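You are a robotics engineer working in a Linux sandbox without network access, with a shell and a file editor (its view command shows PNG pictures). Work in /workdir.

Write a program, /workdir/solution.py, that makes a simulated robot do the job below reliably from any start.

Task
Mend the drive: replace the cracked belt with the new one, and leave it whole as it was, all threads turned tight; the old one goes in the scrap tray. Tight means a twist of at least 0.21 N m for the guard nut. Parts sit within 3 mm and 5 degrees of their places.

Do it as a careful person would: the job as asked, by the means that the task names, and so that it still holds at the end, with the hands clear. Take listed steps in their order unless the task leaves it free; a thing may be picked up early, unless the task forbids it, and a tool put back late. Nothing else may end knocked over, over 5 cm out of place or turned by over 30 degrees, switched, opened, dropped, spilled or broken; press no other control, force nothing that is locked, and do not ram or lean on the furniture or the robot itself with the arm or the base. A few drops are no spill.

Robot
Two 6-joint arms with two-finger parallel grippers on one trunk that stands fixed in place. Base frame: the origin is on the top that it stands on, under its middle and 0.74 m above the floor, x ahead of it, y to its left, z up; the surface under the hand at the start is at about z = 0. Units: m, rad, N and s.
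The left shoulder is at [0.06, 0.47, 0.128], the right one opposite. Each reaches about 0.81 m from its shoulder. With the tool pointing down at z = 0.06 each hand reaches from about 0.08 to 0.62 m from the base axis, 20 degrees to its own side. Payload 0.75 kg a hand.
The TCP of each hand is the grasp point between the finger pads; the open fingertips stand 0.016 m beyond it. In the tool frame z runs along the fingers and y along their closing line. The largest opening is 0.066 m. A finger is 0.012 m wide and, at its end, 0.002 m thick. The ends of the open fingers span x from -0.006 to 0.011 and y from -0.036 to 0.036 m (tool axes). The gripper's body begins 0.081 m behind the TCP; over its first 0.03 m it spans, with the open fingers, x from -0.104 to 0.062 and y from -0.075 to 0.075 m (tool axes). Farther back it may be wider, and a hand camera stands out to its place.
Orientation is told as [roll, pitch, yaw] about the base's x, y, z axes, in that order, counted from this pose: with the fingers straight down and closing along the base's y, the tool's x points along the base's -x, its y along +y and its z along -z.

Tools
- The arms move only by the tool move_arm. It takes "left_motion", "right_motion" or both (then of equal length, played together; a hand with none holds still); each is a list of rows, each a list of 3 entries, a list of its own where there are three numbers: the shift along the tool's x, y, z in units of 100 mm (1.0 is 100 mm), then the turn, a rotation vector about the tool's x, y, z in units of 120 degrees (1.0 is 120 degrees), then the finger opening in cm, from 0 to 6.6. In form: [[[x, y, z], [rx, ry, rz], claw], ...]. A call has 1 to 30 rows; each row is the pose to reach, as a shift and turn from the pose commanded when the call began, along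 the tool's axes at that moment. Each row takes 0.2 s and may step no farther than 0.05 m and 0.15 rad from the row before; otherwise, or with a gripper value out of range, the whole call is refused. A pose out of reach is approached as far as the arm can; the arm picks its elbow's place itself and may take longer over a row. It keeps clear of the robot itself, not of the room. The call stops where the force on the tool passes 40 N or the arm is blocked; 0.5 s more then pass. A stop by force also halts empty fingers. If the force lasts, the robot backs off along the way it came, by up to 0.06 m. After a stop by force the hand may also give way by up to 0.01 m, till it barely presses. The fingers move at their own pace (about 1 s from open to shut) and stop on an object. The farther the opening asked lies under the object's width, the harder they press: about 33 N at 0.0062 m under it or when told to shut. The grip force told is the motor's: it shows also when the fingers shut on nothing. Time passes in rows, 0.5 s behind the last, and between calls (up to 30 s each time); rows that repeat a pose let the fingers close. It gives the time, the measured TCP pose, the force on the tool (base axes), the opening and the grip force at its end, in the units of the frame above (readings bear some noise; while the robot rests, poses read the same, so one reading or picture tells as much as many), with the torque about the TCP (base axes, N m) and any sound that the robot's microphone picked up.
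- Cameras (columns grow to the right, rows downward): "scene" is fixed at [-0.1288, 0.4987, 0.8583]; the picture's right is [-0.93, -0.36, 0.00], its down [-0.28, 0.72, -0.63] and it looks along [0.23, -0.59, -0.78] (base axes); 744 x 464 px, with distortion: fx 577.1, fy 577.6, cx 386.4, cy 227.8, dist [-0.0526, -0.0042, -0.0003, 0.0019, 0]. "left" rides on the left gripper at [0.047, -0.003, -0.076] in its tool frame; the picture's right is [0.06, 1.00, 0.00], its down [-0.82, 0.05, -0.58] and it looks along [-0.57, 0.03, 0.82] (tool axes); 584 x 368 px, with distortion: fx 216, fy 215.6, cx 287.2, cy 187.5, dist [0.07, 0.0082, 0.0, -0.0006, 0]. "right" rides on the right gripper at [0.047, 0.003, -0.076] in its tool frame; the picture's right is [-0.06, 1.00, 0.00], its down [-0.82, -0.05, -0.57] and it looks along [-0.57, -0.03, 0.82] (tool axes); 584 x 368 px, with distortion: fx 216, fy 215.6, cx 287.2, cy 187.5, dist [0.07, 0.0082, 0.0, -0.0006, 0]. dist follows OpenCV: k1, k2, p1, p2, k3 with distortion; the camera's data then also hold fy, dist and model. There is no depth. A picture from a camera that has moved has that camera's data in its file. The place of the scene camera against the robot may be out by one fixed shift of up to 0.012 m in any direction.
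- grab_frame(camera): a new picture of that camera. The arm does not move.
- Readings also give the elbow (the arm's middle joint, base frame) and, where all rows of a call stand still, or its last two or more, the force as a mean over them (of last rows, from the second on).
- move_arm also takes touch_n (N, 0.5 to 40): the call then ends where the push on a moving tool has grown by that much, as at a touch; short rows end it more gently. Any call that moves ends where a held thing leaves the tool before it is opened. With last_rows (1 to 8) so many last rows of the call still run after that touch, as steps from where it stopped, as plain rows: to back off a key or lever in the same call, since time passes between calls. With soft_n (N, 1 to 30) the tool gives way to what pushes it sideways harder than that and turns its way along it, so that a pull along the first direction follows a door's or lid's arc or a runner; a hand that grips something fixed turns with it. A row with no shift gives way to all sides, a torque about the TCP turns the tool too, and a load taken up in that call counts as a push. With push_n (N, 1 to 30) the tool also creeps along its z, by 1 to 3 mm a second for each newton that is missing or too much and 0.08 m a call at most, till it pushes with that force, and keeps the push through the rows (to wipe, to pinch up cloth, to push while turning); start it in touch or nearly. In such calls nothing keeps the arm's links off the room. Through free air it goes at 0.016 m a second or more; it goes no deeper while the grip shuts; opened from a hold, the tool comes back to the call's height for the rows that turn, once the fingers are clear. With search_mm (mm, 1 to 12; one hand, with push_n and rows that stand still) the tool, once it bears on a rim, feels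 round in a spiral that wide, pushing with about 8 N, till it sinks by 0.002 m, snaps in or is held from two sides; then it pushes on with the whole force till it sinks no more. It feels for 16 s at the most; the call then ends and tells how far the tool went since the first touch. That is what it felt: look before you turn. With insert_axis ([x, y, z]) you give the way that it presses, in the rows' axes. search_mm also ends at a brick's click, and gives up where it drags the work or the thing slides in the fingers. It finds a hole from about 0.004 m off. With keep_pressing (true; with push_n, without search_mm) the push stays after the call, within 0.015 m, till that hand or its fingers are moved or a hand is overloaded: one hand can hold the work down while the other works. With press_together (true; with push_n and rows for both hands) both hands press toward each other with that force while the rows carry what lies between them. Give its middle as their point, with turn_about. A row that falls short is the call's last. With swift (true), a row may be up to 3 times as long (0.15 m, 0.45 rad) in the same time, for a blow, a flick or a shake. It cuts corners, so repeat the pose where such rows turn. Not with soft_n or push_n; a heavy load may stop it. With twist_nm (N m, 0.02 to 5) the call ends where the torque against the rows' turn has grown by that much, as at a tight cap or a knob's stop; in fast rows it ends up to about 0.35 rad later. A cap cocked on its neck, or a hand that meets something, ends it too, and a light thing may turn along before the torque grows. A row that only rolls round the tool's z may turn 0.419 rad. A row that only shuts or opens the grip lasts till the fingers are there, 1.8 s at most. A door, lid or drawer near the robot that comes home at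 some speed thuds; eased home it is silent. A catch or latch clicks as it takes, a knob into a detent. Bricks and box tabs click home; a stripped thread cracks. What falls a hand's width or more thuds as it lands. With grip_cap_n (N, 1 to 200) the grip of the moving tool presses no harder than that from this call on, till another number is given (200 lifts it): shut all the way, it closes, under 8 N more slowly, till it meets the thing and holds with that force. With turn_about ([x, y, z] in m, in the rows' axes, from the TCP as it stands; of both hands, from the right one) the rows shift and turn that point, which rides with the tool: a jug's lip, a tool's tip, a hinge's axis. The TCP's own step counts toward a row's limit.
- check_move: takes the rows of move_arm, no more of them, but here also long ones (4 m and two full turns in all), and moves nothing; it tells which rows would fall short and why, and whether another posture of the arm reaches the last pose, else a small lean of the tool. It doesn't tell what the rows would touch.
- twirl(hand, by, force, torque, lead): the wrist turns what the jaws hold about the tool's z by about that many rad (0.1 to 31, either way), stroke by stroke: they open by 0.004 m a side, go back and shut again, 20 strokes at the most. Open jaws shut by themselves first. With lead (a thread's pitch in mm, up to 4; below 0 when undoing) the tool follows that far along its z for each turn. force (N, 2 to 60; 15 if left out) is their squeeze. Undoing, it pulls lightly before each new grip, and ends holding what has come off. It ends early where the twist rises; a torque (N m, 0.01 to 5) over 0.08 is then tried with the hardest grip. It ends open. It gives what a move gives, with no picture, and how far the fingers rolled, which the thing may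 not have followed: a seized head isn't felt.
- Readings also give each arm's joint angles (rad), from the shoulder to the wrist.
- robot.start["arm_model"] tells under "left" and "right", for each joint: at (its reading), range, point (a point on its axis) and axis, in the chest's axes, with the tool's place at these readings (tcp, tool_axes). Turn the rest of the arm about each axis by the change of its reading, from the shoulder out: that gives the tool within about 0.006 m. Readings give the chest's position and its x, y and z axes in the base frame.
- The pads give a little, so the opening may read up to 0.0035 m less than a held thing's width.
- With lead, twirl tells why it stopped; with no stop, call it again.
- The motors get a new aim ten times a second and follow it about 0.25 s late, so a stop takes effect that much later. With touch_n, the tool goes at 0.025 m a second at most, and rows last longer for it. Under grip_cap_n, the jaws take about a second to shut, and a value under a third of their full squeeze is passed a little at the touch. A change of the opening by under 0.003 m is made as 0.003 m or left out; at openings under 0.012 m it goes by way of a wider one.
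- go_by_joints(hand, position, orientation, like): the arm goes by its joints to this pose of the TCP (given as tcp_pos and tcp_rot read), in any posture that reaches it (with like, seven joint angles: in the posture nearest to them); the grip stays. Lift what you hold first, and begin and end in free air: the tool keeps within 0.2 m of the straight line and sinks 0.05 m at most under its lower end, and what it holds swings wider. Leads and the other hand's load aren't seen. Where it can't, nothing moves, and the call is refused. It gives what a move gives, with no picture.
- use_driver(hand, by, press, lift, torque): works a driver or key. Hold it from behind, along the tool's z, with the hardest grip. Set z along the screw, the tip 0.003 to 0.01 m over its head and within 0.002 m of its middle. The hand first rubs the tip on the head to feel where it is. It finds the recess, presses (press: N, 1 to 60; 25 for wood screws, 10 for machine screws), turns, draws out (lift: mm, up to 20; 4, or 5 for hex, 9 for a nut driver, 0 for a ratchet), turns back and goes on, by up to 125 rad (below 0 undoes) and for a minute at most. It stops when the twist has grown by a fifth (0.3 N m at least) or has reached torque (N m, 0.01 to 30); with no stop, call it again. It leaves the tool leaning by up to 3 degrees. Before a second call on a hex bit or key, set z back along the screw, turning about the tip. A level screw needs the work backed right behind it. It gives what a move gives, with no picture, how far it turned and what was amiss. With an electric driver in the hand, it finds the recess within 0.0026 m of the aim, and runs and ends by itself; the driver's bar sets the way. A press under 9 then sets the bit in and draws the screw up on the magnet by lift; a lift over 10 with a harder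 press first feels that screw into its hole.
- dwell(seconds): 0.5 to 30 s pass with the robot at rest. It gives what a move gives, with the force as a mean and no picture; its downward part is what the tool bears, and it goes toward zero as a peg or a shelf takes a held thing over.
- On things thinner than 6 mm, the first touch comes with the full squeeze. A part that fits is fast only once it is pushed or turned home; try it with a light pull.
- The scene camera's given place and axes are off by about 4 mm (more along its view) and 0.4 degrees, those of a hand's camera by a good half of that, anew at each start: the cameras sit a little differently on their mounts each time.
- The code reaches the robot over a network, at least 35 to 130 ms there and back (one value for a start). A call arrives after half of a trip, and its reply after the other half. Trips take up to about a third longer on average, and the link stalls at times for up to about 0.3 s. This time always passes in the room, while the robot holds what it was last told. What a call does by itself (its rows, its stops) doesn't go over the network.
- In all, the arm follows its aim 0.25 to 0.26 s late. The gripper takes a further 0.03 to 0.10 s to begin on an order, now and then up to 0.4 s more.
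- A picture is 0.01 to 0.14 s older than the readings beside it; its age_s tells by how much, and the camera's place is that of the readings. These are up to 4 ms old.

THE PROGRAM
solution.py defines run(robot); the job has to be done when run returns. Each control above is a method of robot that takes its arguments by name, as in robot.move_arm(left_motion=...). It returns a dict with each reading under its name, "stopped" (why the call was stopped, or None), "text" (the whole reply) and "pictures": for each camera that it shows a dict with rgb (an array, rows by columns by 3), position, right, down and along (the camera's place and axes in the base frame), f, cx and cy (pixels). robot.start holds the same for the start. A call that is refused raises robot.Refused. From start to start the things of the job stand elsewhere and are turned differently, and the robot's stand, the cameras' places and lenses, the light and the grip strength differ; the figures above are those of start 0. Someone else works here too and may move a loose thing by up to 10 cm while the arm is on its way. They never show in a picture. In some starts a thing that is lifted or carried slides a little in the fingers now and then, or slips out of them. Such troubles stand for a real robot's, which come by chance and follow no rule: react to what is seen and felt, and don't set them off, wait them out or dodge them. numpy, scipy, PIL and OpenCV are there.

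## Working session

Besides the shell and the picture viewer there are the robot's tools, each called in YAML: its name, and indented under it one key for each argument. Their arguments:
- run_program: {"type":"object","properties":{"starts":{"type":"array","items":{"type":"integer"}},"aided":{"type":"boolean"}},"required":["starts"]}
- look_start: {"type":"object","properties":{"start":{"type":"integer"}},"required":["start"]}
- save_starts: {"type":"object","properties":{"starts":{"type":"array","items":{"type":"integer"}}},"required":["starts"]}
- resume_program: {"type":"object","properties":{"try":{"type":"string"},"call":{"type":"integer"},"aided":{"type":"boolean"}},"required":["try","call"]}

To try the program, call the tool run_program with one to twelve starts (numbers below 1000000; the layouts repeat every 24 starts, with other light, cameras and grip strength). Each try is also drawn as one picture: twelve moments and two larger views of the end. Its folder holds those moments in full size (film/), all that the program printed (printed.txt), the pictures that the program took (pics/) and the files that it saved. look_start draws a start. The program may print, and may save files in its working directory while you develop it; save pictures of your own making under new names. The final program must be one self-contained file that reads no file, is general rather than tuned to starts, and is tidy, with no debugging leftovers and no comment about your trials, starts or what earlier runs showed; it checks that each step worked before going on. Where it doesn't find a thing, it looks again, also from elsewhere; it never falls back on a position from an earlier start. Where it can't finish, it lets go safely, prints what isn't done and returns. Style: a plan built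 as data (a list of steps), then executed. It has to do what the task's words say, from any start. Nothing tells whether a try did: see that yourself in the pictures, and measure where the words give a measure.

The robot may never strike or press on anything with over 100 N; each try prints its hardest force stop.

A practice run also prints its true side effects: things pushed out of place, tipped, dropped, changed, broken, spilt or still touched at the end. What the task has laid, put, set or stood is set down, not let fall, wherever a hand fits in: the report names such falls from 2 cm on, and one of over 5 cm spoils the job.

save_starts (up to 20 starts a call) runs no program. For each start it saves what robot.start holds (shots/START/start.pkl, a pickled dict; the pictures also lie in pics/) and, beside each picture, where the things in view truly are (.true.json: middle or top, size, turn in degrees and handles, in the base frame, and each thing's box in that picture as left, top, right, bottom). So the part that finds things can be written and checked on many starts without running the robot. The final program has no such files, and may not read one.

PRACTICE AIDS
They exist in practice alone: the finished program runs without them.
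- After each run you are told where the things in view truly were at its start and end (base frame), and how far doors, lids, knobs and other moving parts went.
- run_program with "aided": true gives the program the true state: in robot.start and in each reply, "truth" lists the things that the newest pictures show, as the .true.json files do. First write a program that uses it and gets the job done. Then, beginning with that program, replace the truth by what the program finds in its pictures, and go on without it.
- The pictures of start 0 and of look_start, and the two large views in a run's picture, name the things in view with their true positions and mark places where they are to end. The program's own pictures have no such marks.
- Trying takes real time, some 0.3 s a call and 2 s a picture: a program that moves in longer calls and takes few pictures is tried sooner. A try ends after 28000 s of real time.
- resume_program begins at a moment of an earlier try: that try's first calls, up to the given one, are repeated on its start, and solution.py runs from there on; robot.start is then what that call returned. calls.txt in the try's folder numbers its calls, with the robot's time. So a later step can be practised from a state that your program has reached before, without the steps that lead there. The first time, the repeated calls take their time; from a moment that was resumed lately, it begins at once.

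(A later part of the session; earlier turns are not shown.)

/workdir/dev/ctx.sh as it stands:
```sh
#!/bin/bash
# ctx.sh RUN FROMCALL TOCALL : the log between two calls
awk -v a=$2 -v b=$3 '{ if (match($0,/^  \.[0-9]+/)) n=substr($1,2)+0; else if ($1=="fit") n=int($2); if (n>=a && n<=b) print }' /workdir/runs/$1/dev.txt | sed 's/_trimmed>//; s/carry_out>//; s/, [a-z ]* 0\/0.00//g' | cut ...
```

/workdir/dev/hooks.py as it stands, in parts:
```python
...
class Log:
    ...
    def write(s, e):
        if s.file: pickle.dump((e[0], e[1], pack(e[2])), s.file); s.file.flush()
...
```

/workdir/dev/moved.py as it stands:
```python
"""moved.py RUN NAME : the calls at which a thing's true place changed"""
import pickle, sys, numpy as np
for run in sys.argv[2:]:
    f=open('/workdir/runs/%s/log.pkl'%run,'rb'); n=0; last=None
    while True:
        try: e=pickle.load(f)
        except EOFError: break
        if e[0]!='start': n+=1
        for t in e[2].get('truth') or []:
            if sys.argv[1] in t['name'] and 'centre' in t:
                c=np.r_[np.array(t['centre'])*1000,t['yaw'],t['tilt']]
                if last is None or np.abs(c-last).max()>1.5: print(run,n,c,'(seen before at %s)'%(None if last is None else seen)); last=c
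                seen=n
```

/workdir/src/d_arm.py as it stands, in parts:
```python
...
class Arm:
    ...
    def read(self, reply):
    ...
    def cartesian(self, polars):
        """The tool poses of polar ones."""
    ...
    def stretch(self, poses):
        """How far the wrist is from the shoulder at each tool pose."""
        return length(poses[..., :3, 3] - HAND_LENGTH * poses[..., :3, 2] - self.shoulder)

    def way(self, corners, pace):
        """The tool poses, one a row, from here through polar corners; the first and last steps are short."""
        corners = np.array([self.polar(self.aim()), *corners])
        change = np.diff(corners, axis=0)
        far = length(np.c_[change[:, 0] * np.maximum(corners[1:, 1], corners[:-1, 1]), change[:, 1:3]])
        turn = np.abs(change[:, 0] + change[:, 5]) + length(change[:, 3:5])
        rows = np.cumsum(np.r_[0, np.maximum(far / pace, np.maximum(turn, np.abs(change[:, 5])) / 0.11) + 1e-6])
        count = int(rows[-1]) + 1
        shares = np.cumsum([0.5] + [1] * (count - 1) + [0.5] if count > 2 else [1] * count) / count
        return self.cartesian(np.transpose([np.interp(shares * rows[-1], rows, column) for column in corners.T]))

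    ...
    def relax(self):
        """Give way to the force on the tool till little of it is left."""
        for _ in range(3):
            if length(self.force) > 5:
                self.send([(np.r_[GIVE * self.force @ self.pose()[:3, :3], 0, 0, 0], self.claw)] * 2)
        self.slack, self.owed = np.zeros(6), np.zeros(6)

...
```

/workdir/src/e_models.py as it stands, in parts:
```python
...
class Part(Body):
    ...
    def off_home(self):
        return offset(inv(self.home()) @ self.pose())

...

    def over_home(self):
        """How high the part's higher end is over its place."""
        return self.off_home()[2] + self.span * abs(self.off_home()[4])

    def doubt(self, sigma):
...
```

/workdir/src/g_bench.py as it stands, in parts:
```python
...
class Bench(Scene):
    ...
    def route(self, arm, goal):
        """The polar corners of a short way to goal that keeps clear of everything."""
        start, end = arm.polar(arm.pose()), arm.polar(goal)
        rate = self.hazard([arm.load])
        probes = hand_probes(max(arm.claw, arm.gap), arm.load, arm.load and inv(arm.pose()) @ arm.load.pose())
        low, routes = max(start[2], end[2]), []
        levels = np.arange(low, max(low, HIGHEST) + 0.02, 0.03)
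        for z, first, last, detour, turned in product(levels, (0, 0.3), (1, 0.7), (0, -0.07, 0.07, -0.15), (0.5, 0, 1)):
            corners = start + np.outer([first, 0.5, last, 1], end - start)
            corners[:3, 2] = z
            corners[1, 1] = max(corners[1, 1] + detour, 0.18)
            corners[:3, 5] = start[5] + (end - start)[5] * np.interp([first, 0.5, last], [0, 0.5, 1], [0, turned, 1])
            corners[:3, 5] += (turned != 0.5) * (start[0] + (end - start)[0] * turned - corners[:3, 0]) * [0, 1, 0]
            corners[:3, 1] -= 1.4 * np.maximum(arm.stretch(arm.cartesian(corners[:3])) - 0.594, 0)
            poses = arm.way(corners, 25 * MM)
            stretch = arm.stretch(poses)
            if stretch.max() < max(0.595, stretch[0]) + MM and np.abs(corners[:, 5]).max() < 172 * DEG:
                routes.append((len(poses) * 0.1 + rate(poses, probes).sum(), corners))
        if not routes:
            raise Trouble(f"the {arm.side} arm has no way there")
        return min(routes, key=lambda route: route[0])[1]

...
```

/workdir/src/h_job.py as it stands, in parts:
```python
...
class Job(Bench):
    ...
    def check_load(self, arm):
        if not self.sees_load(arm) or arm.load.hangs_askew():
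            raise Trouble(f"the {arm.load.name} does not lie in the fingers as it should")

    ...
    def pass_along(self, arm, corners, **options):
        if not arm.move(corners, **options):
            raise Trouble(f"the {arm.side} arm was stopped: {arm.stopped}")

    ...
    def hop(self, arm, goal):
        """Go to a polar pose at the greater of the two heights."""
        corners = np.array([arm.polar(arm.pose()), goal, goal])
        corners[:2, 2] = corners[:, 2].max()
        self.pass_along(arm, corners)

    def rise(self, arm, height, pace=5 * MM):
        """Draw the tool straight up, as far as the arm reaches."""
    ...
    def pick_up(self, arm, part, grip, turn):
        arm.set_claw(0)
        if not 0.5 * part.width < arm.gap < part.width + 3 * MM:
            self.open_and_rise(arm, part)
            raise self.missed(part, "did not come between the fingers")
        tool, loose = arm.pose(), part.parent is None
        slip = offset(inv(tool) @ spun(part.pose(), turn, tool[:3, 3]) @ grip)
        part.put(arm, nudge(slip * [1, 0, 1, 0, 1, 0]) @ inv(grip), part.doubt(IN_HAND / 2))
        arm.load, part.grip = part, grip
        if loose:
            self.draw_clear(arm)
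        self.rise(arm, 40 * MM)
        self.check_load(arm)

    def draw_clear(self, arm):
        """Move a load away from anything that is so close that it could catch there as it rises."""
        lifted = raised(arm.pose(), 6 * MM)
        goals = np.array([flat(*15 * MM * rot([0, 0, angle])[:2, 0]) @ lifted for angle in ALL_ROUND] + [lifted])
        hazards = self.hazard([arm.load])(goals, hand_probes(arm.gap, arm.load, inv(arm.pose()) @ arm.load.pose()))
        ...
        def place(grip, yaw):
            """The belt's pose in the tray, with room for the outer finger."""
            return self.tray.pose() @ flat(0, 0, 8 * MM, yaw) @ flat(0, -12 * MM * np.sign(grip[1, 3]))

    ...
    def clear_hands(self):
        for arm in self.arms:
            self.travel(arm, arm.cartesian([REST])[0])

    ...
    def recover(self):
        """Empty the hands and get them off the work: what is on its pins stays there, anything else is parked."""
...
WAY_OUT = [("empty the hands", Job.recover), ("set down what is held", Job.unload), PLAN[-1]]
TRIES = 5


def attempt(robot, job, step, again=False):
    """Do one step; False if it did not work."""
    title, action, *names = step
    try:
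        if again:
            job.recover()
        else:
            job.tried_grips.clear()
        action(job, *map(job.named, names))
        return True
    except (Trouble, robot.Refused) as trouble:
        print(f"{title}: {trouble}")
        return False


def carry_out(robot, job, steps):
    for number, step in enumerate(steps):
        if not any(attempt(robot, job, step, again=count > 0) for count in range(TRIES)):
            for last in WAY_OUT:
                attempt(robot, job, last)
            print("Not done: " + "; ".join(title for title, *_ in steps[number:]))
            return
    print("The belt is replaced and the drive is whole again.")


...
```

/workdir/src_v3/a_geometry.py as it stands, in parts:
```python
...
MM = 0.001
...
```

run_program:
  starts: [55,56,57,58,59,60,61,62,63,64,65,66]
  aided: true

```text
start 55: the program ran to its end; ended at 918 s after 503 calls; force stops 0; side effects: none; picture: runs/028_start55/film.png
truly, at the start (base frame, m): new belt middle [0.215, 0.1, 0.008], turned 91.0 degrees; belt guard middle [0.13, -0.1, 0.11], turned 90.0 degrees; guard nut middle [0.13, -0.212, 0.117], turned 90.0 degrees; guard nut middle [0.13, 0.012, 0.117], turned 90.0 degrees; scrap tray top [0.055, 0.22, 0.008], turned -90.0 degrees; scrap tray middle [0.055, 0.22, 0.023], turned 90.0 degrees
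truly, at the end (base frame, m): belt guard middle [0.13, -0.1, 0.11], turned 90.0 degrees; guard nut middle [0.13, -0.212, 0.117], turned 152.0 degrees; guard nut middle [0.13, 0.012, 0.117], turned -102.0 degrees; cracked belt middle [0.069, 0.217, 0.016], turned 90.0 degrees; scrap tray top [0.055, 0.22, 0.008], turned -90.0 degrees
The belt is replaced and the drive is whole again.

start 56: the program ran to its end; ended at 949 s after 495 calls; force stops 0; side effects: none; picture: runs/028_start56/film.png
truly, at the start (base frame, m): small toothed pulley middle [0.12, 0.04, 0.063], turned -90.0 degrees; new belt middle [0.032, -0.178, 0.008], turned -80.0 degrees; belt guard middle [0.12, 0.1, 0.11], turned -90.0 degrees; guard nut middle [0.12, 0.212, 0.117], turned -90.0 degrees; guard nut middle [0.12, -0.012, 0.117], turned -90.0 degrees; cracked belt middle [0.12, 0.101, 0.064], turned -90.0 degrees; scrap tray top [0.195, -0.22, 0.008], turned 90.0 degrees; leaflet middle [0.447, 0.209, 0.133], turned -95.0 degrees; scrap tray middle [0.195, -0.22, 0.023], turned -90.0 degrees
truly, at the end (base frame, m): small toothed pulley middle [0.12, 0.04, 0.063], turned -78.0 degrees; new belt middle [0.119, 0.102, 0.064], turned -90.0 degrees; belt guard middle [0.12, 0.101, 0.11], turned -90.0 degrees; guard nut middle [0.12, 0.212, 0.117], turned 81.0 degrees; guard nut middle [0.12, -0.012, 0.117], turned 177.0 degrees; cracked belt middle [0.186, -0.222, 0.016], turned -90.0 degrees; leaflet middle [0.447, 0.209, 0.133], turned -95.0 degrees; scrap tray middle [0.2, -0.221, 0.023], turned -90.0 degrees; roll of belting middle [0.62, -0.48, 0.02], turned 90.0 degrees
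The belt is replaced and the drive is whole again.

start 57: the program ran to its end; ended at 946 s after 504 calls; force stops 0; side effects: none; picture: runs/028_start57/film.png
truly, at the start (base frame, m): large toothed pulley middle [0.12, 0.152, 0.063], turned -90.0 degrees; new belt middle [0.019, -0.214, 0.008], turned 153.0 degrees; belt guard middle [0.12, 0.1, 0.11], turned -90.0 degrees; guard nut middle [0.12, 0.212, 0.117], turned -90.0 degrees; guard nut middle [0.12, -0.012, 0.117], turned -90.0 degrees; cracked belt middle [0.12, 0.101, 0.064], turned -90.0 degrees; scrap tray top [0.195, -0.22, 0.008], turned 90.0 degrees; leaflet middle [0.411, 0.061, 0.133], turned -92.0 degrees; scrap tray middle [0.195, -0.22, 0.023], turned -90.0 degrees
truly, at the end (base frame, m): large toothed pulley middle [0.12, 0.152, 0.063], turned -90.0 degrees; new belt middle [0.12, 0.102, 0.064], turned -90.0 degrees; belt guard middle [0.119, 0.1, 0.11], turned -90.0 degrees; guard nut middle [0.12, 0.212, 0.117], turned 21.0 degrees; guard nut middle [0.12, -0.012, 0.117], turned 64.0 degrees; cracked belt middle [0.187, -0.221, 0.016], turned -90.0 degrees; scrap tray top [0.201, -0.221, 0.008], turned 90.0 degrees; scrap tray middle [0.201, -0.221, 0.023], turned -90.0 degrees; roll of belting middle [0.62, -0.48, 0.02], turned 90.0 degrees
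The belt is replaced and the drive is whole again.

start 58: the program ran to its end; ended at 948 s after 496 calls; force stops 0; side effects: none; picture: runs/028_start58/film.png
truly, at the start (base frame, m): large toothed pulley middle [0.12, 0.152, 0.063], turned -90.0 degrees; small toothed pulley middle [0.12, 0.04, 0.063], turned -90.0 degrees; new belt middle [0.048, -0.264, 0.008], turned -93.0 degrees; belt guard middle [0.12, 0.1, 0.11], turned -90.0 degrees; large pulley flange middle [0.12, 0.152, 0.082], turned -90.0 degrees; guard nut middle [0.12, 0.212, 0.117], turned -90.0 degrees; guard nut middle [0.12, -0.012, 0.117], turned -90.0 degrees; cracked belt middle [0.12, 0.101, 0.064], turned -90.0 degrees; scrap tray middle [0.195, -0.22, 0.023], turned -90.0 degrees; leaflet middle [0.505, -0.019, 0.133], turned -73.0 degrees
truly, at the end (base frame, m): large toothed pulley middle [0.12, 0.152, 0.063], turned -90.0 degrees; small toothed pulley middle [0.12, 0.04, 0.063], turned -89.0 degrees; new belt middle [0.12, 0.102, 0.064], turned -90.0 degrees; belt guard middle [0.12, 0.1, 0.11], turned -90.0 degrees; large pulley flange middle [0.12, 0.152, 0.082], turned -93.0 degrees; guard nut middle [0.12, 0.212, 0.117], turned -1.0 degrees; guard nut middle [0.12, -0.012, 0.117], turned 133.0 degrees; cracked belt middle [0.182, -0.22, 0.016], turned -90.0 degrees; scrap tray middle [0.195, -0.22, 0.023], turned -90.0 degrees; roll of belting middle [0.62, -0.48, 0.02], turned 90.0 degrees
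take off the first nut: the first nut has left the fingers
The belt is replaced and the drive is whole again.

start 59: the program ran to its end; ended at 922 s after 501 calls; force stops 0; side effects: none; picture: runs/028_start59/film.png
truly, at the start (base frame, m): large toothed pulley middle [0.12, 0.152, 0.063], turned -90.0 degrees; small toothed pulley middle [0.12, 0.04, 0.063], turned -90.0 degrees; new belt middle [0.024, -0.146, 0.008], turned -50.0 degrees; belt guard middle [0.12, 0.1, 0.11], turned -90.0 degrees; large pulley flange middle [0.12, 0.152, 0.082], turned -90.0 degrees; guard nut middle [0.12, 0.212, 0.117], turned -90.0 degrees; small pulley flange middle [0.12, 0.04, 0.082], turned -90.0 degrees; guard nut middle [0.12, -0.012, 0.117], turned -90.0 degrees; cracked belt middle [0.12, 0.101, 0.064], turned -90.0 degrees; scrap tray top [0.195, -0.22, 0.008], turned 90.0 degrees; leaflet middle [0.47, 0.204, 0.133], turned -77.0 degrees; scrap tray middle [0.195, -0.22, 0.023], turned -90.0 degrees
truly, at the end (base frame, m): large toothed pulley middle [0.12, 0.152, 0.063], turned -89.0 degrees; small toothed pulley middle [0.12, 0.04, 0.063], turned -89.0 degrees; new belt middle [0.12, 0.102, 0.064], turned -90.0 degrees; belt guard middle [0.12, 0.099, 0.11], turned -90.0 degrees; large pulley flange middle [0.12, 0.152, 0.082], turned -105.0 degrees; guard nut middle [0.12, 0.212, 0.117], turned 84.0 degrees; small pulley flange middle [0.12, 0.04, 0.082], turned -75.0 degrees; guard nut middle [0.12, -0.012, 0.117], turned 34.0 degrees; cracked belt middle [0.182, -0.219, 0.016], turned -90.0 degrees; scrap tray top [0.195, -0.22, 0.008], turned 90.0 degrees; leaflet middle [0.47, 0.204, 0.133], turned -77.0 degrees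; scrap tray middle [0.195, -0.22, 0.023], turned -90.0 degrees; roll of belting middle [0.62, -0.48, 0.02], turned 90.0 degrees
fit the new belt: the new belt is not where it was
The belt is replaced and the drive is whole again.

start 60: the program ran to its end; ended at 962 s after 498 calls; force stops 0; side effects: none; picture: runs/028_start60/film.png
truly, at the start (base frame, m): large toothed pulley middle [0.13, -0.202, 0.063], turned 90.0 degrees; small toothed pulley middle [0.13, -0.09, 0.063], turned 90.0 degrees; new belt middle [0.25, -0.052, 0.008], turned -76.0 degrees; belt guard middle [0.13, -0.15, 0.11], turned 90.0 degrees; guard nut middle [0.13, -0.262, 0.117], turned 90.0 degrees; guard nut middle [0.13, -0.038, 0.117], turned 90.0 degrees; cracked belt middle [0.13, -0.151, 0.064], turned 90.0 degrees; scrap tray top [0.165, 0.164, 0.008], turned 18.0 degrees
truly, at the end (base frame, m): large toothed pulley middle [0.13, -0.202, 0.063], turned 90.0 degrees; small toothed pulley middle [0.13, -0.09, 0.063], turned 93.0 degrees; new belt middle [0.131, -0.152, 0.064], turned 90.0 degrees; belt guard middle [0.13, -0.149, 0.11], turned 90.0 degrees; guard nut middle [0.13, -0.262, 0.117], turned 171.0 degrees; guard nut middle [0.13, -0.038, 0.117], turned 175.0 degrees; cracked belt middle [0.156, 0.172, 0.016], turned 17.0 degrees; scrap tray top [0.165, 0.164, 0.008], turned 18.0 degrees
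The belt is replaced and the drive is whole again.

start 61: the program ran to its end; ended at 921 s after 505 calls; force stops 0; side effects: none; picture: runs/028_start61/film.png
truly, at the start (base frame, m): new belt middle [0.276, 0.047, 0.008], turned 73.0 degrees; belt guard middle [0.18, -0.1, 0.11], turned 90.0 degrees; guard nut middle [0.18, -0.212, 0.117], turned 90.0 degrees; guard nut middle [0.18, 0.012, 0.117], turned 90.0 degrees; scrap tray top [0.105, 0.22, 0.008], turned -90.0 degrees; scrap tray middle [0.105, 0.22, 0.023], turned 90.0 degrees
truly, at the end (base frame, m): new belt middle [0.181, -0.102, 0.064], turned 90.0 degrees; belt guard middle [0.18, -0.099, 0.11], turned 90.0 degrees; guard nut middle [0.18, -0.212, 0.117], turned -176.0 degrees; guard nut middle [0.18, 0.012, 0.117], turned -134.0 degrees; cracked belt middle [0.117, 0.22, 0.016], turned 90.0 degrees; scrap tray top [0.105, 0.22, 0.008], turned -90.0 degrees; scrap tray middle [0.105, 0.22, 0.023], turned 90.0 degrees
The belt is replaced and the drive is whole again.

start 62: the program ran to its end; ended at 28 s after 21 calls; force stops 0; side effects: none; picture: runs/028_start62/film.png
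truly, at the start (base frame, m): large toothed pulley middle [0.18, -0.152, 0.063], turned 90.0 degrees; small toothed pulley middle [0.18, -0.04, 0.063], turned 90.0 degrees; new belt middle [0.273, -0.007, 0.008], turned -78.0 degrees; belt guard middle [0.18, -0.1, 0.11], turned 90.0 degrees; large pulley flange middle [0.18, -0.152, 0.082], turned 90.0 degrees; guard nut middle [0.18, -0.212, 0.117], turned 90.0 degrees; small pulley flange middle [0.18, -0.04, 0.082], turned 90.0 degrees; guard nut middle [0.18, 0.012, 0.117], turned 90.0 degrees; cracked belt middle [0.18, -0.101, 0.064], turned 90.0 degrees; scrap tray middle [0.105, 0.22, 0.023], turned 90.0 degrees
truly, at the end (base frame, m): large toothed pulley middle [0.18, -0.152, 0.063], turned 90.0 degrees; small toothed pulley middle [0.18, -0.04, 0.063], turned 90.0 degrees; new belt middle [0.273, -0.007, 0.008], turned -78.0 degrees; belt guard middle [0.18, -0.1, 0.11], turned 90.0 degrees; large pulley flange middle [0.18, -0.152, 0.082], turned 90.0 degrees; guard nut middle [0.18, -0.212, 0.117], turned 90.0 degrees; small pulley flange middle [0.18, -0.04, 0.082], turned 90.0 degrees; guard nut middle [0.18, 0.012, 0.117], turned 90.0 degrees; cracked belt middle [0.18, -0.101, 0.064], turned 90.0 degrees; scrap tray middle [0.105, 0.22, 0.023], turned 90.0 degrees
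look over the table: the way of the left arm is out of its reach
look over the table: the way of the left arm is out of its reach
look over the table: the way of the left arm is out of its reach
look over the table: the way of the left arm is out of its reach
look over the table: the way of the left arm is out of its reach
Not done: look over the table; take off the first nut; take off the second nut; take off the guard; look at the pulleys; take off the large flange; take off the small flange; put the cracked belt in the scrap tray; fit the new belt; press on the large flange; press on the small flange; put on the guard; screw the first nut tight; screw the second nut tight; take the hands away

start 63: the program ran to its end; ended at 1116 s after 585 calls; force stops 1, the hardest at 42 N; side effects: none; picture: runs/028_start63/film.png
truly, at the start (base frame, m): large toothed pulley middle [0.12, 0.152, 0.063], turned -90.0 degrees; new belt middle [0.018, -0.171, 0.008], turned 100.0 degrees; belt guard middle [0.12, 0.1, 0.11], turned -90.0 degrees; guard nut middle [0.12, 0.212, 0.117], turned -90.0 degrees; guard nut middle [0.12, -0.012, 0.117], turned -90.0 degrees; cracked belt middle [0.12, 0.101, 0.064], turned -90.0 degrees; scrap tray top [0.195, -0.22, 0.008], turned 90.0 degrees; leaflet middle [0.401, 0.223, 0.133], turned -100.0 degrees; scrap tray middle [0.195, -0.22, 0.023], turned -90.0 degrees
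truly, at the end (base frame, m): large toothed pulley middle [0.12, 0.152, 0.063], turned -94.0 degrees; new belt middle [0.12, 0.102, 0.064], turned -90.0 degrees; belt guard middle [0.12, 0.101, 0.11], turned -90.0 degrees; guard nut middle [0.12, 0.212, 0.117], turned -57.0 degrees; guard nut middle [0.12, -0.012, 0.117], turned 63.0 degrees; cracked belt middle [0.182, -0.22, 0.016], turned -90.0 degrees; scrap tray top [0.195, -0.22, 0.008], turned 90.0 degrees; leaflet middle [0.401, 0.223, 0.133], turned -100.0 degrees; scrap tray middle [0.195, -0.22, 0.023], turned -90.0 degrees; roll of belting middle [0.62, -0.48, 0.02], turned 90.0 degrees
take off the large flange: the large flange has left the fingers
put the cracked belt in the scrap tray: the right arm was stopped: stopped in row 4 (right hand): the force on the tool passed its limit at 42 N (the readings are from after the stop); the commanded pose is now the measured one
The belt is replaced and the drive is whole again.

start 64: the program ran to its end; ended at 992 s after 549 calls; force stops 0; side effects: none; picture: runs/028_start64/film.png
truly, at the start (base frame, m): large toothed pulley middle [0.13, -0.152, 0.063], turned 90.0 degrees; small toothed pulley middle [0.13, -0.04, 0.063], turned 90.0 degrees; new belt middle [0.239, 0.073, 0.008], turned 70.0 degrees; belt guard middle [0.13, -0.1, 0.11], turned 90.0 degrees; large pulley flange middle [0.13, -0.152, 0.082], turned 90.0 degrees; guard nut middle [0.13, -0.212, 0.117], turned 90.0 degrees; small pulley flange middle [0.13, -0.04, 0.082], turned 90.0 degrees; guard nut middle [0.13, 0.012, 0.117], turned 90.0 degrees; cracked belt middle [0.13, -0.101, 0.064], turned 90.0 degrees; scrap tray middle [0.055, 0.22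, 0.023], turned 90.0 degrees
truly, at the end (base frame, m): large toothed pulley middle [0.13, -0.152, 0.063], turned 89.0 degrees; small toothed pulley middle [0.13, -0.04, 0.063], turned 90.0 degrees; new belt middle [0.13, -0.102, 0.064], turned 90.0 degrees; belt guard middle [0.13, -0.101, 0.11], turned 90.0 degrees; large pulley flange middle [0.13, -0.152, 0.082], turned 158.0 degrees; guard nut middle [0.13, -0.212, 0.117], turned -165.0 degrees; small pulley flange middle [0.13, -0.04, 0.082], turned 91.0 degrees; guard nut middle [0.13, 0.012, 0.117], turned 43.0 degrees; cracked belt middle [0.068, 0.221, 0.016], turned 90.0 degrees; scrap tray top [0.055, 0.22, 0.008], turned -90.0 degrees
press on the large flange: the large flange is not where it was
The belt is replaced and the drive is whole again.

start 65: the program ran to its end; ended at 912 s after 476 calls; force stops 0; side effects: none; picture: runs/028_start65/film.png
truly, at the start (base frame, m): large toothed pulley middle [0.13, -0.152, 0.063], turned 90.0 degrees; small toothed pulley middle [0.13, -0.04, 0.063], turned 90.0 degrees; new belt middle [0.218, 0.13, 0.008], turned 100.0 degrees; belt guard middle [0.13, -0.1, 0.11], turned 90.0 degrees; large pulley flange middle [0.13, -0.152, 0.082], turned 90.0 degrees; guard nut middle [0.13, -0.212, 0.117], turned 90.0 degrees; small pulley flange middle [0.13, -0.04, 0.082], turned 90.0 degrees; guard nut middle [0.13, 0.012, 0.117], turned 90.0 degrees; cracked belt middle [0.13, -0.101, 0.064], turned 90.0 degrees; scrap tray top [0.055, 0.22, 0.008], turned -90.0 degrees; scrap tray middle [0.055, 0.22, 0.023], turned 90.0 degrees
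truly, at the end (base frame, m): large toothed pulley middle [0.13, -0.152, 0.063], turned 87.0 degrees; small toothed pulley middle [0.13, -0.04, 0.063], turned 88.0 degrees; new belt middle [0.13, -0.102, 0.064], turned 90.0 degrees; belt guard middle [0.131, -0.1, 0.11], turned 90.0 degrees; large pulley flange middle [0.13, -0.152, 0.082], turned 91.0 degrees; guard nut middle [0.13, -0.212, 0.117], turned 116.0 degrees; small pulley flange middle [0.13, -0.04, 0.082], turned 120.0 degrees; guard nut middle [0.13, 0.012, 0.117], turned -84.0 degrees; cracked belt middle [0.068, 0.219, 0.016], turned 90.0 degrees; scrap tray top [0.055, 0.22, 0.008], turned -90.0 degrees
The belt is replaced and the drive is whole again.

start 66: the program ran to its end; ended at 1008 s after 537 calls; force stops 0; side effects: none; picture: runs/028_start66/film.png
truly, at the start (base frame, m): large toothed pulley middle [0.12, 0.152, 0.063], turned -90.0 degrees; small toothed pulley middle [0.12, 0.04, 0.063], turned -90.0 degrees; new belt middle [0.022, -0.276, 0.008], turned 142.0 degrees; belt guard middle [0.12, 0.1, 0.11], turned -90.0 degrees; large pulley flange middle [0.12, 0.152, 0.082], turned -90.0 degrees; guard nut middle [0.12, 0.212, 0.117], turned -90.0 degrees; small pulley flange middle [0.12, 0.04, 0.082], turned -90.0 degrees; guard nut middle [0.12, -0.012, 0.117], turned -90.0 degrees; cracked belt middle [0.12, 0.101, 0.064], turned -90.0 degrees; scrap tray top [0.195, -0.22, 0.008], turned 90.0 degrees; leaflet middle [0.378, 0.198, 0.133], turned -85.0 degrees; scrap tray middle [0.195, -0.22, 0.023], turned -90.0 degrees
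truly, at the end (base frame, m): large toothed pulley middle [0.12, 0.152, 0.063], turned -92.0 degrees; small toothed pulley middle [0.12, 0.04, 0.063], turned -96.0 degrees; new belt middle [0.12, 0.102, 0.064], turned -90.0 degrees; belt guard middle [0.119, 0.099, 0.11], turned -90.0 degrees; large pulley flange middle [0.12, 0.152, 0.082], turned -91.0 degrees; guard nut middle [0.12, 0.212, 0.117], turned 94.0 degrees; small pulley flange middle [0.12, 0.04, 0.082], turned -30.0 degrees; guard nut middle [0.12, -0.012, 0.117], turned 31.0 degrees; cracked belt middle [0.185, -0.221, 0.016], turned -90.0 degrees; scrap tray top [0.198, -0.221, 0.008], turned 90.0 degrees; leaflet middle [0.378, 0.198, 0.133], turned -85.0 degrees; scrap tray middle [0.198, -0.221, 0.023], turned -90.0 degrees; roll of belting middle [0.62, -0.48, 0.02], turned 90.0 degrees
The belt is replaced and the drive is whole again.
```

```bash
cd /workdir; cut -c1-190 runs/028_start62/dev.txt | head -50
```

```text
== 00 look over the table (call 0, 0 s)
!! TROUBLE look over the table the way of the left arm is out of its reach
== recover (call 0)
  .1 1s recover>set_claw l rows 1 [286.9  47.1 279.3] F [3.5, -4.5, 4.2] Tz -0.01 gap 66.0 
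  .2 2s recover>set_claw r rows 1 [ 300.4 -188.2  280.9] F [0.7, 1.0, 0.8] Tz 0.0 gap 66.0 
== 00 look over the table (call 2, 2 s)
!! TROUBLE look over the table the way of the left arm is out of its reach
== recover (call 2)
  .3 3s recover>relax l rows 2 [286.5  48.  282.7] F [-3.4, 8.8, -5.8] Tz -0.01 gap 66.0 
  .4 4s recover>relax l rows 2 [286.9  47.1 274.8] F [3.9, -8.2, 5.3] Tz 0.01 gap 66.0 
  .5 5s recover>relax l rows 2 [286.8  47.8 281.5] F [-3.9, 7.5, -4.9] Tz -0.03 gap 66.0 
  .6 6s recover>set_claw l rows 1 [286.9  47.8 281.7] F [-3.3, 6.4, -6.1] Tz 0.02 gap 66.0 
  .7 7s recover>set_claw r rows 1 [ 300.5 -188.3  280.7] F [-0.1, 0.3, 0.6] Tz -0.01 gap 66.0 
== 00 look over the table (call 7, 7 s)
!! TROUBLE look over the table the way of the left arm is out of its reach
== recover (call 7)
  .8 8s recover>relax l rows 2 [287.2  46.7 273.5] F [3.9, -7.7, 4.4] Tz -0.02 gap 66.0 
  .9 9s recover>relax l rows 2 [287.   47.3 280.1] F [-3.5, 7.9, -6.4] Tz 0.0 gap 66.0 
  .10 10s recover>relax l rows 2 [287.3  46.3 273.1] F [5.3, -8.1, 4.9] Tz -0.01 gap 66.0 
  .11 11s recover>set_claw l rows 1 [287.2  46.4 273.1] F [4.3, -7.9, 4.6] Tz -0.03 gap 66.0 
  .12 12s recover>set_claw r rows 1 [ 300.5 -188.3  280.6] F [1.1, 0.2, 0.7] Tz 0.03 gap 66.0 
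== 00 look over the table (call 12, 12 s)
!! TROUBLE look over the table the way of the left arm is out of its reach
== recover (call 12)
  .13 13s recover>relax l rows 2 [286.8  47.1 278.8] F [-3.8, 6.7, -5.6] Tz -0.01 gap 66.0 
  .14 14s recover>relax l rows 2 [286.8  47.1 278.9] F [0.4, -1.5, 1.1] Tz -0.01 gap 66.0 
  .15 15s recover>set_claw l rows 1 [286.7  47.1 278.8] F [1.4, -1.2, 1.6] Tz 0.01 gap 66.0 
  .16 16s recover>set_claw r rows 1 [ 300.5 -188.3  280.6] F [-1.1, -0.3, -0.3] Tz -0.01 gap 66.0 
== 00 look over the table (call 16, 16 s)
!! TROUBLE look over the table the way of the left arm is out of its reach
  .17 16s recover>set_claw l rows 1 [286.7  47.  278.7] F [0.2, -1.1, 1.2] Tz -0.03 gap 66.0 
  .18 17s recover>set_claw r rows 1 [ 300.5 -188.3  280.6] F [-0.8, 0.3, 0.1] Tz -0.02 gap 66.0 
  .19 21s clear_hands>travel r rows 12 [ 310.7 -472.1  308. ] F [4.3, 0.4, 2.4] Tz -0.03 gap 66.0 
  .20 26s clear_hands>travel l rows 17 [311.4 473.1 306.6] F [4.6, -0.1, 2.6] Tz 0.01 gap 66.0 
  .21 28s clear_hands>travel r rows 2 [ 309.6 -471.3  307.6] F [1.1, -0.5, -0.1] Tz 0.04 gap 66.0 
== end (call 21, 28 s)
```

```bash
cd /workdir; for r in 028_start58 028_start63; do grep -n -B7 -A14 "TROUBLE" runs/$r/dev.txt | grep -v "    fit" | cut -d- -f2- | cut -c1-170; echo; done; python3 dev/moved.py "large pulley flange" 028_start63 | head -12
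```

```text
    trim False [ 0.9  0.3 -2.3  0.9  0.3  0. ] -> [ 0.3  0.2  1.2 -0.5 -0.1 -0.2]
  .79 208s pick_up>set_claw l rows 1 [115.4 -12.  140.8] F [0.1, -3.3, 0.5] Tz 0.02 gap 28.6 
  .80 211s unscrew>pick_up l rows 11 [115.5 -10.9 181. ] F [-0.7, 0.3, -3.0] Tz -0.04 gap 28.6 
    look 1.00 arm [ 0.1 -0.1  0.1 -0.1 -0.   0.2] first nut err[-3.5  1.6 -0.3] 0.0 tilt 0/0.9 off[   0.7   -0.5   47.7    1.4   -0.  -177.6]
== 01t taken (call 81)
  .82 220s set_down>travel l rows 13 [-30.9 168.9  67.8] F [-0.1, -0.3, 2.6] Tz 0.01 gap 0.0 !! heard: thud | stopped in row 12 (left hand): the held thing left the tool;
110:!! TROUBLE take off the first nut the first nut has left the fingers
== recover (call 82)
  .83 221s recover>set_claw l rows 1 [-30.9 169.   67.5] F [-0.6, -2.4, 0.1] Tz -0.02 gap 20.0 
  .84 224s _recovered>recover l rows 9 [-32.1 169.3  96.2] F [-0.2, 0.2, -2.2] Tz -0.02 gap 20.0 
  .85 224s recover>relax r rows 2 [ 309.4 -465.6  304.6] F [-0.7, 0.7, -1.3] Tz -0.02 gap 66.0 
  .86 225s recover>set_claw r rows 1 [ 309.4 -465.6  304.7] F [-1.0, 0.5, -0.2] Tz -0.01 gap 66.0 
== 01 take off the first nut (call 86, 225 s)
  .87 230s sweep>travel l rows 14 [ -1.2 135.9 301.7] F [1.0, 4.5, -3.7] Tz 0.0 gap 20.0 
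    look 1.00 arm [-0.1  0.1 -0.   0.3  0.  -0.3] first nut err[-3.2  2.8  0. ] 0.0 tilt 0/0.0
  .89 235s reach_for>travel l rows 11 [-27.8 167.1  57.6] F [-0.2, -1.3, 2.5] Tz 0.01 gap 45.0 
    look 1.00 arm [ 0.1  0.8 -0.1  0.  -0.   0.1] first nut err[-3.6  2.6  0. ] 0.0 tilt 0/0.0
  .91 236s take>reach_for l rows 3 [-30.  166.2  43.5] F [-1.2, -1.0, 3.3] Tz 0.0 gap 45.0 
  .92 238s take>reach_for l rows 6 [-29.  165.7  22.4] F [-0.2, -0.4, 1.9] Tz -0.01 gap 45.0 

  .184 406s pick_up>set_claw l rows 1 [129.1 154.5  92.6] F [1.0, 1.2, 5.5] Tz 0.0 gap 22.5 
  .185 409s take>pick_up l rows 11 [129.5 154.6 134. ] F [-0.3, 0.6, -3.5] Tz 0.01 gap 22.5 !! heard: pop
    look 0.98 arm [ 0.3  0.2 -0.  -0.1 -0.1  0.1] large flange err[ 1.4  2.3 -1. ] 0.0 tilt 0/1.8 off[-0.5  0.1 41.  -0.1 -1.8 14.8]
== 05t taken (call 186)
  .187 417s set_down>travel l rows 15 [247.6 414.9 222.7] F [-3.3, 0.9, -4.2] Tz 0.04 gap 22.5 
  .188 420s set_down>travel l rows 15 [339.4 621.5  50.4] F [1.3, 1.2, 2.4] Tz 0.02 gap 0.0 !! heard: thud | stopped in row 15 (left hand): the held thing left the tool; 
250:!! TROUBLE take off the large flange the large flange has left the fingers
== recover (call 188)
  .189 421s recover>set_claw l rows 1 [339.5 621.6  49.9] F [-1.0, 0.1, 0.4] Tz 0.0 gap 19.9 
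  .190 424s _recovered>recover l rows 9 [338.7 622.1  78.1] F [0.6, 1.3, -2.2] Tz 0.0 gap 19.9 
  .191 425s recover>relax r rows 2 [ 307.6 -473.   300.5] F [-2.0, -0.7, -2.7] Tz 0.02 gap 65.9 
  .192 426s recover>set_claw r rows 1 [ 307.7 -473.   300.7] F [-1.9, 0.1, -2.1] Tz 0.04 gap 65.9 
== 05 take off the large flange (call 192, 426 s)
  .193 431s sweep>travel l rows 14 [345.7 639.5 298.6] F [-4.5, -2.4, -4.6] Tz 0.02 gap 19.9 
    look 1.00 arm [-0.2  0.2  0.4  0.1  0.1 -0.2] large flange err[7.8 0.3 0. ] 0.0 tilt 0/0.0
  .195 436s reach_for>travel l rows 14 [347.3 623.7  54.9] F [0.3, 1.6, 3.3] Tz 0.01 gap 39.9 
    look 1.00 arm [ 0.2 -0.2 -2.3 -0.1  0.1  0. ] large flange err[7.  0.7 0. ] 0.0 tilt 0/0.0
  .197 438s take>reach_for l rows 3 [344.4 623.7  43.5] F [1.7, 0.0, 2.3] Tz 0.04 gap 39.9 
  .198 440s take>reach_for l rows 6 [344.7 623.9  23.6] F [1.4, 1.3, 3.1] Tz 0.02 gap 39.9 
-
  .254 537s pick_up>set_claw r rows 1 [138.9  82.1  71.9] F [0.1, 4.2, 0.7] Tz 0.02 gap 2.1 
  .255 540s take>pick_up r rows 11 [138.   83.1 101. ] F [0.1, 8.5, -9.0] Tz -0.16 gap 2.1 
  .256 542s take>pick_up r rows 5 [137.9  83.8 107.2] F [-0.8, 11.1, -10.1] Tz -0.17 gap 2.3 
    look 0.90 arm [ 0.1 -0.  -0.   0.  -0.1  0. ] cracked belt err[ 0.3  0.8 -0.1] -0.5 tilt 10/10.0 off[ -0.3  -1.8  30.7  -0.5 -10.   -1. ]
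== 07t taken (call 257)
  .258 545s set_down>travel r rows 15 [134.4  84.1 129.4] F [-0.6, -4.3, -2.0] Tz 0.0 gap 2.1 !! stopped in row 4 (right hand): the force on the tool passed its limit at 
346:!! TROUBLE put the cracked belt in the scrap tray the right arm was stopped: stopped in row 4 (right hand): the force on the tool passed its limit at 42 N (the readin
== recover (call 258)
  .259 546s recover>relax l rows 2 [301.4 472.  309.3] F [-1.6, -0.8, -2.2] Tz -0.02 gap 39.7 
  .260 547s recover>set_claw l rows 1 [301.5 471.9 309.5] F [-1.1, -0.6, -2.0] Tz -0.02 gap 49.6 
  .261 550s _recovered>recover r rows 9 [134.1  87.2 160.6] F [0.8, -2.6, -3.5] Tz -0.01 gap 2.1 
  .262 559s set_down>travel r rows 21 [ 368.2 -253.3   45.6] F [1.0, 0.8, 1.2] Tz 0.09 gap 2.1 
    look 1.00 arm [0. 0. 0. 0. 0. 0.] cracked belt err[ 3.  -1.9  2.4] -0.7 tilt 3/2.8
  .264 561s park>set_down r rows 6 [ 366.  -260.    16.7] F [2.3, 1.1, 1.5] Tz 0.11 gap 2.1 
  .265 562s set_down>sink r rows 3 [ 367.7 -261.1   13.9] F [-1.0, 0.7, 3.7] Tz -0.02 gap 2.1 
  .266 563s set_down>sink r rows 3 [ 368.  -261.    13.7] F [-1.5, -3.0, 11.6] Tz 0.04 gap 2.1 
  .267 564s let_go>relax r rows 2 [ 368.  -261.    13.7] F [-0.3, 0.4, 8.9] Tz 0.01 gap 2.1 
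  .268 566s let_go>relax r rows 2 [ 368.  -261.    13.8] F [0.8, 1.7, 5.3] Tz -0.08 gap 2.1 
  .269 566s let_go>relax r rows 2 [ 367.9 -261.1   13.8] F [1.0, 2.3, 3.0] Tz -0.08 gap 2.1 
  .270 568s open_and_rise>set_claw r rows 1 [ 362.7 -260.8   13.9] F [-9.1, -2.4, 13.6] Tz -0.07 gap 18.3 

028_start63 166 [120. 152.  82. -90.   0.] (seen before at None)
028_start63 185 [120. 152. 124. -90.   0.] (seen before at 184)
028_start63 187 [244. 408. 210. -31.   2.] (seen before at 186)
028_start63 188 [346. 625.   9.  10.   0.] (seen before at 187)
028_start63 201 [346. 626.  49.  10.   0.] (seen before at 200)
028_start63 203 [348. 624.  44.   8.   1.] (seen before at 202)
028_start63 205 [348. 624.  15.   8.   1.] (seen before at 204)
028_start63 206 [348. 625.  12.   8.   1.] (seen before at 205)
028_start63 207 [349. 625.  10.   8.   1.] (seen before at 206)
028_start63 342 [350. 626.  49.   7.   0.] (seen before at 341)
028_start63 344 [243. 405. 206. -37.   1.] (seen before at 343)
028_start63 345 [121. 155. 111. -95.   1.] (seen before at 344)
```

```bash
cd /workdir; for f in runs/02[2368]*/dev.txt; do grep -B5 "== 07t" $f | grep -E "pick_up [lr]|look" | tail -2 | sed -E 's/.*pick_up (.) rows.*F (\[.*\]) Tz.*/\1 \2/; s/.*(tilt.*)/\1/' | tr '\n' ' '; echo ${f:5:11}; done | awk '{print}' | column -t | cut -c1-130 | sort -k6 | awk 'NR%2==0 || /tilt +[4-9]|tilt +1[0-9]/'; dev/ctx.sh 028_start63 246 254 170 | grep -v "    fit"
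```

```text
  .246 529s trim r rows 2 [139.1  82.5  69.5] F [-1.1, -4.3, -1.2] Tz 0.04 gap 19.7 
  .247 530s trim r rows 2 [138.2  83.1  70.5] F [0.8, 1.5, -0.8] Tz 0.02 gap 19.7 
  .248 531s trim r rows 2 [138.3  83.6  70.8] F [-0.4, 1.5, -0.8] Tz 0.0 gap 19.7 
  .249 532s trim r rows 2 [139.2  83.5  71. ] F [0.6, 3.5, -0.9] Tz -0.03 gap 19.7 
  .250 534s trim r rows 2 [138.9  83.3  68.4] F [0.5, 9.6, -0.2] Tz -0.01 gap 19.7 
  .251 534s trim r rows 2 [138.7  82.4  71.2] F [-0.6, 3.4, -2.2] Tz -0.01 gap 19.7 
  .252 536s trim r rows 2 [139.1  82.1  71.5] F [0.6, 2.0, -1.8] Tz 0.05 gap 19.7 
    trim True [ 1.4 -0.2 -2.9 -0.6  0.  -0.3] -> [ 0.1 -1.  -1.9 -0.2  0.   0.2]
    look 0.97 arm [0.3 0.9 0.4 0.1 0.  0. ] cracked belt err[ 0.9  1.5 -0.3] -0.5 tilt 0/0.0 off[-0.2 -0.1  0.2  0.  -0.  -0. ]
  .254 537s pick_up>set_claw r rows 1 [138.9  82.1  71.9] F [0.1, 4.2, 0.7] Tz 0.02 gap 2.1 bash: column: command not found
```

```bash
cd /workdir; python3 - <<'E'
import glob,re
rows=[]
for f in sorted(glob.glob('runs/02[2368]*/dev.txt')):
    L=open(f).read().split('\n')
    k=[i for i,l in enumerate(L) if l.startswith('== 07t')]
    if not k: continue
    k=k[0]; mv=[l for l in L[k-6:k] if 'pick_up' in l and 'set_claw' not in l][-1]; lk=[l for l in L[k-6:k] if 'look' in l][-1]
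    off=[float(x) for x in re.search(r'off\[(.*?)\]',lk)[1].split()]
    rows.append((abs(off[4]), f[5:16], re.search(r'pick_up (.)',mv)[1], re.search(r'F (\[.*?\])',mv)[1], off[2], round(off[2]-80*abs(off[4])/57.3)))
rows.sort(reverse=True)
for r in rows[:14]: print(r)
print(len(rows), 'median', rows[len(rows)//2])
E
```

```text
Traceback (most recent call last):
  File "<stdin>", line 7, in <module>
IndexError: list index out of range
```

```bash
cd /workdir; python3 - <<'E'
import glob,re
rows=[]
for f in sorted(glob.glob('runs/02[2368]*/dev.txt')):
    L=open(f).read().split('\n')
    k=[i for i,l in enumerate(L) if l.startswith('== 07t')]
    if not k: continue
    k=k[0]; mv=[l for l in L[k-20:k] if 'pick_up' in l and 'set_claw' not in l][-1]; lk=[l for l in L[k-6:k] if 'look' in l][-1]
    off=[float(x) for x in re.search(r'off\[(.*?)\]',lk)[1].split()]
    rows.append((abs(off[4]), f[5:16], re.search(r'pick_up (.)',mv)[1], re.search(r'F (\[.*?\])',mv)[1], off[2], round(off[2]-80*abs(off[4])/57.3)))
rows.sort(reverse=True)
for r in rows[:14]: print(r)
print(len(rows), 'median', rows[len(rows)//2])
E
```

```text
Traceback (most recent call last):
  File "<stdin>", line 7, in <module>
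IndexError: list index out of range
```

```bash
cd /workdir; python3 - <<'E'
import glob,re
rows=[]
for f in sorted(glob.glob('runs/02[368]*/dev.txt')):
    L=open(f).read().split('\n')
    k=[i for i,l in enumerate(L) if l.startswith('== 07t')]
    if not k: continue
    k=k[0]; mv=[l for l in L[k-20:k] if 'rows' in l][-1]; lk=[l for l in L[k-6:k] if 'look' in l][-1]
    off=[float(x) for x in re.search(r'off\[(.*?)\]',lk)[1].split()]
    rows.append((abs(off[4]), f[5:16], re.search(r'(.) rows',mv)[1], re.search(r'F (\[.*?\])',mv)[1], off[2], round(off[2]-80*abs(off[4])/57.3)))
rows.sort(reverse=True)
for r in rows[:14]: print(r)
print(len(rows), 'median', rows[len(rows)//2])
E
```

```text
Traceback (most recent call last):
  File "<stdin>", line 7, in <module>
IndexError: list index out of range
```

```bash
cd /workdir; python3 - <<'E'
import glob,re
rows=[]
for f in sorted(glob.glob('runs/02[2368]*/dev.txt')):
    L=open(f).read().split('\n')
    k=[i for i,l in enumerate(L) if l.startswith('== 07t')]
    if not k: continue
    k=k[0]
    while '    look' not in L[k]: k-=1
    lk=L[k]
    while ' rows ' not in L[k]: k-=1
    mv=L[k]; m=re.search(r'off\[(.*?)\]',lk)
    if not m: print(f, lk); continue
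    off=[float(x) for x in m[1].split()]
    rows.append((abs(off[4]), f[5:16], re.search(r'(.) rows',mv)[1], re.search(r'F (\[.*?\])',mv)[1], off[2], round(off[2]-80*abs(off[4])/57.3)))
rows.sort(reverse=True)
for r in rows[:14]: print(r)
print(len(rows), 'median', rows[len(rows)//2])
E
```

```text
runs/028_start55/dev.txt     look 0.00 arm [0. 0. 0. 0. 0. 0.] cracked belt err[  2.2  23.3 -16.7] 22.5 tilt 0/80.3
(10.0, '028_start63', 'r', '[-0.8, 11.1, -10.1]', 30.7, 17)
(8.7, '022_start16', 'l', '[0.9, -1.9, -1.5]', 50.6, 38)
(7.7, '028_start66', 'r', '[0.4, -0.7, -4.4]', 35.9, 25)
(2.9, '022_start17', 'l', '[-1.1, 0.4, -2.8]', 35.5, 31)
(2.5, '022_start9/', 'r', '[-0.8, 0.0, -2.4]', 36.9, 33)
(2.2, '023_start28', 'l', '[-0.3, 1.2, -3.1]', 37.4, 34)
(1.9, '026_start52', 'l', '[-0.1, 0.6, -3.0]', 35.9, 33)
(1.9, '022_start3/', 'r', '[-0.6, -2.0, -3.8]', 37.4, 35)
(1.0, '026_start48', 'r', '[0.0, -0.8, -3.4]', 35.5, 34)
(0.9, '028_start65', 'l', '[0.1, 2.0, -4.5]', 38.8, 38)
(0.9, '023_start22', 'r', '[-0.9, -0.2, -3.4]', 38.8, 38)
(0.9, '022_start8/', 'r', '[0.1, -1.6, -3.0]', 40.6, 39)
(0.7, '026_start47', 'r', '[-1.2, 0.2, -3.3]', 36.6, 36)
(0.6, '028_start59', 'r', '[0.4, -0.3, -2.9]', 38.3, 37)
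45 median (0.4, '022_start7/', 'l', '[0.0, 1.4, -3.2]', 39.3, 39)
```

```bash
cd /workdir; python3 - <<'E'
def sub(path, a, b, n=1):
    s = open(path).read()
    assert s.count(a) == n, (path, a, s.count(a))
    open(path, 'w').write(s.replace(a, b))
G, H, D, E = 'src/g_bench.py', 'src/h_job.py', 'src/d_arm.py', 'src/e_models.py'
sub(D, """    def way(self, corners, pace):""", """    def drawn_in(self, polars):
        \"\"\"Polar poses, brought nearer to the shoulder where they would overstretch the arm.\"\"\"
        excess = np.maximum(self.stretch(self.cartesian(polars)) - 0.594, 0)
        return polars - np.outer(1.4 * excess, [0, 1, 0, 0, 0, 0])

    def way(self, corners, pace):""")
sub(G, """            corners[:3, 1] -= 1.4 * np.maximum(arm.stretch(arm.cartesian(corners[:3])) - 0.594, 0)
""", """            corners[:3] = arm.drawn_in(corners[:3])
""")
sub(H, """        corners[:2, 2] = corners[:, 2].max()
        self.pass_along(arm, corners)
""", """        corners[:2, 2] = corners[:, 2].max()
        self.pass_along(arm, arm.drawn_in(corners))
""")
sub(H, """        self.rise(arm, 40 * MM)
        self.check_load(arm)
""", """        self.rise(arm, 40 * MM)
        self.check_load(arm)
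        if not loose and part.over_home(end=-1) < part.entry + 10 * MM:
            arm.relax()
            self.rise(arm, 25 * MM, 3 * MM)
            self.check_load(arm)
""")
sub(E, """    def over_home(self):
        \"\"\"How high the part's higher end is over its place.\"\"\"
        return self.off_home()[2] + self.span * abs(self.off_home()[4])
""", """    def over_home(self, end=1):
        \"\"\"How high the part's higher (1) or lower (-1) end is over its place.\"\"\"
        return self.off_home()[2] + end * self.span * abs(self.off_home()[4])
""")
sub(H, """def attempt(robot, job, step, again=False):
    \"\"\"Do one step; False if it did not work.\"\"\"
    title, action, *names = step
    try:
        if again:
            job.recover()
        else:
            job.tried_grips.clear()
""", """def attempt(robot, job, step, failures=0):
    \"\"\"Do one step that has failed so many times before; False if it did not work.\"\"\"
    title, action, *names = step
    try:
        if failures:
            job.recover()
        if failures >= TRIES // 2:
            job.clear_hands()
""")
sub(H, """        if not any(attempt(robot, job, step, again=count > 0) for count in range(TRIES)):
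""", """        job.tried_grips.clear()
        if not any(attempt(robot, job, step, failures) for failures in range(TRIES)):
""")
sub(H, "TRIES = 5", "TRIES = 6")
E
dev/b.sh - 0; grep -B32 "== 07t" runs/028_start55/dev.txt | grep look | cut -c1-150 | head -4
```

```text
    look 0.96 arm [ 0.4 -0.5 -0.  -0.  -0.   0. ] cracked belt err[-0.  -0.8 -0.3] -0.5 tilt 0/0.0 off[-0.1  0.1  0.2  0.  -0.  -0. ]
    look 0.79 arm [-0.4 -0.   0.2  0.   0.1  0. ] cracked belt err[-0.4  0.4  7.2] 0.0 tilt 0/5.4 off[ 0.3  1.3 46.7 -1.4  5.2  0.6]
    look 0.80 arm [-0.4 -0.   0.1  0.   0.1  0. ] cracked belt err[ 0.6 -0.1  4.2] -0.1 tilt 0/13.2 off[  0.1  -1.2  43.8 -12.8   3.2   0.8]
    look 0.80 arm [-0.4 -0.   0.2  0.   0.1  0. ] cracked belt err[0.2 1.1 8.4] 0.2 tilt 0/10.2 off[ 0.8  1.8 47.9  7.1  7.3  0.2]
```

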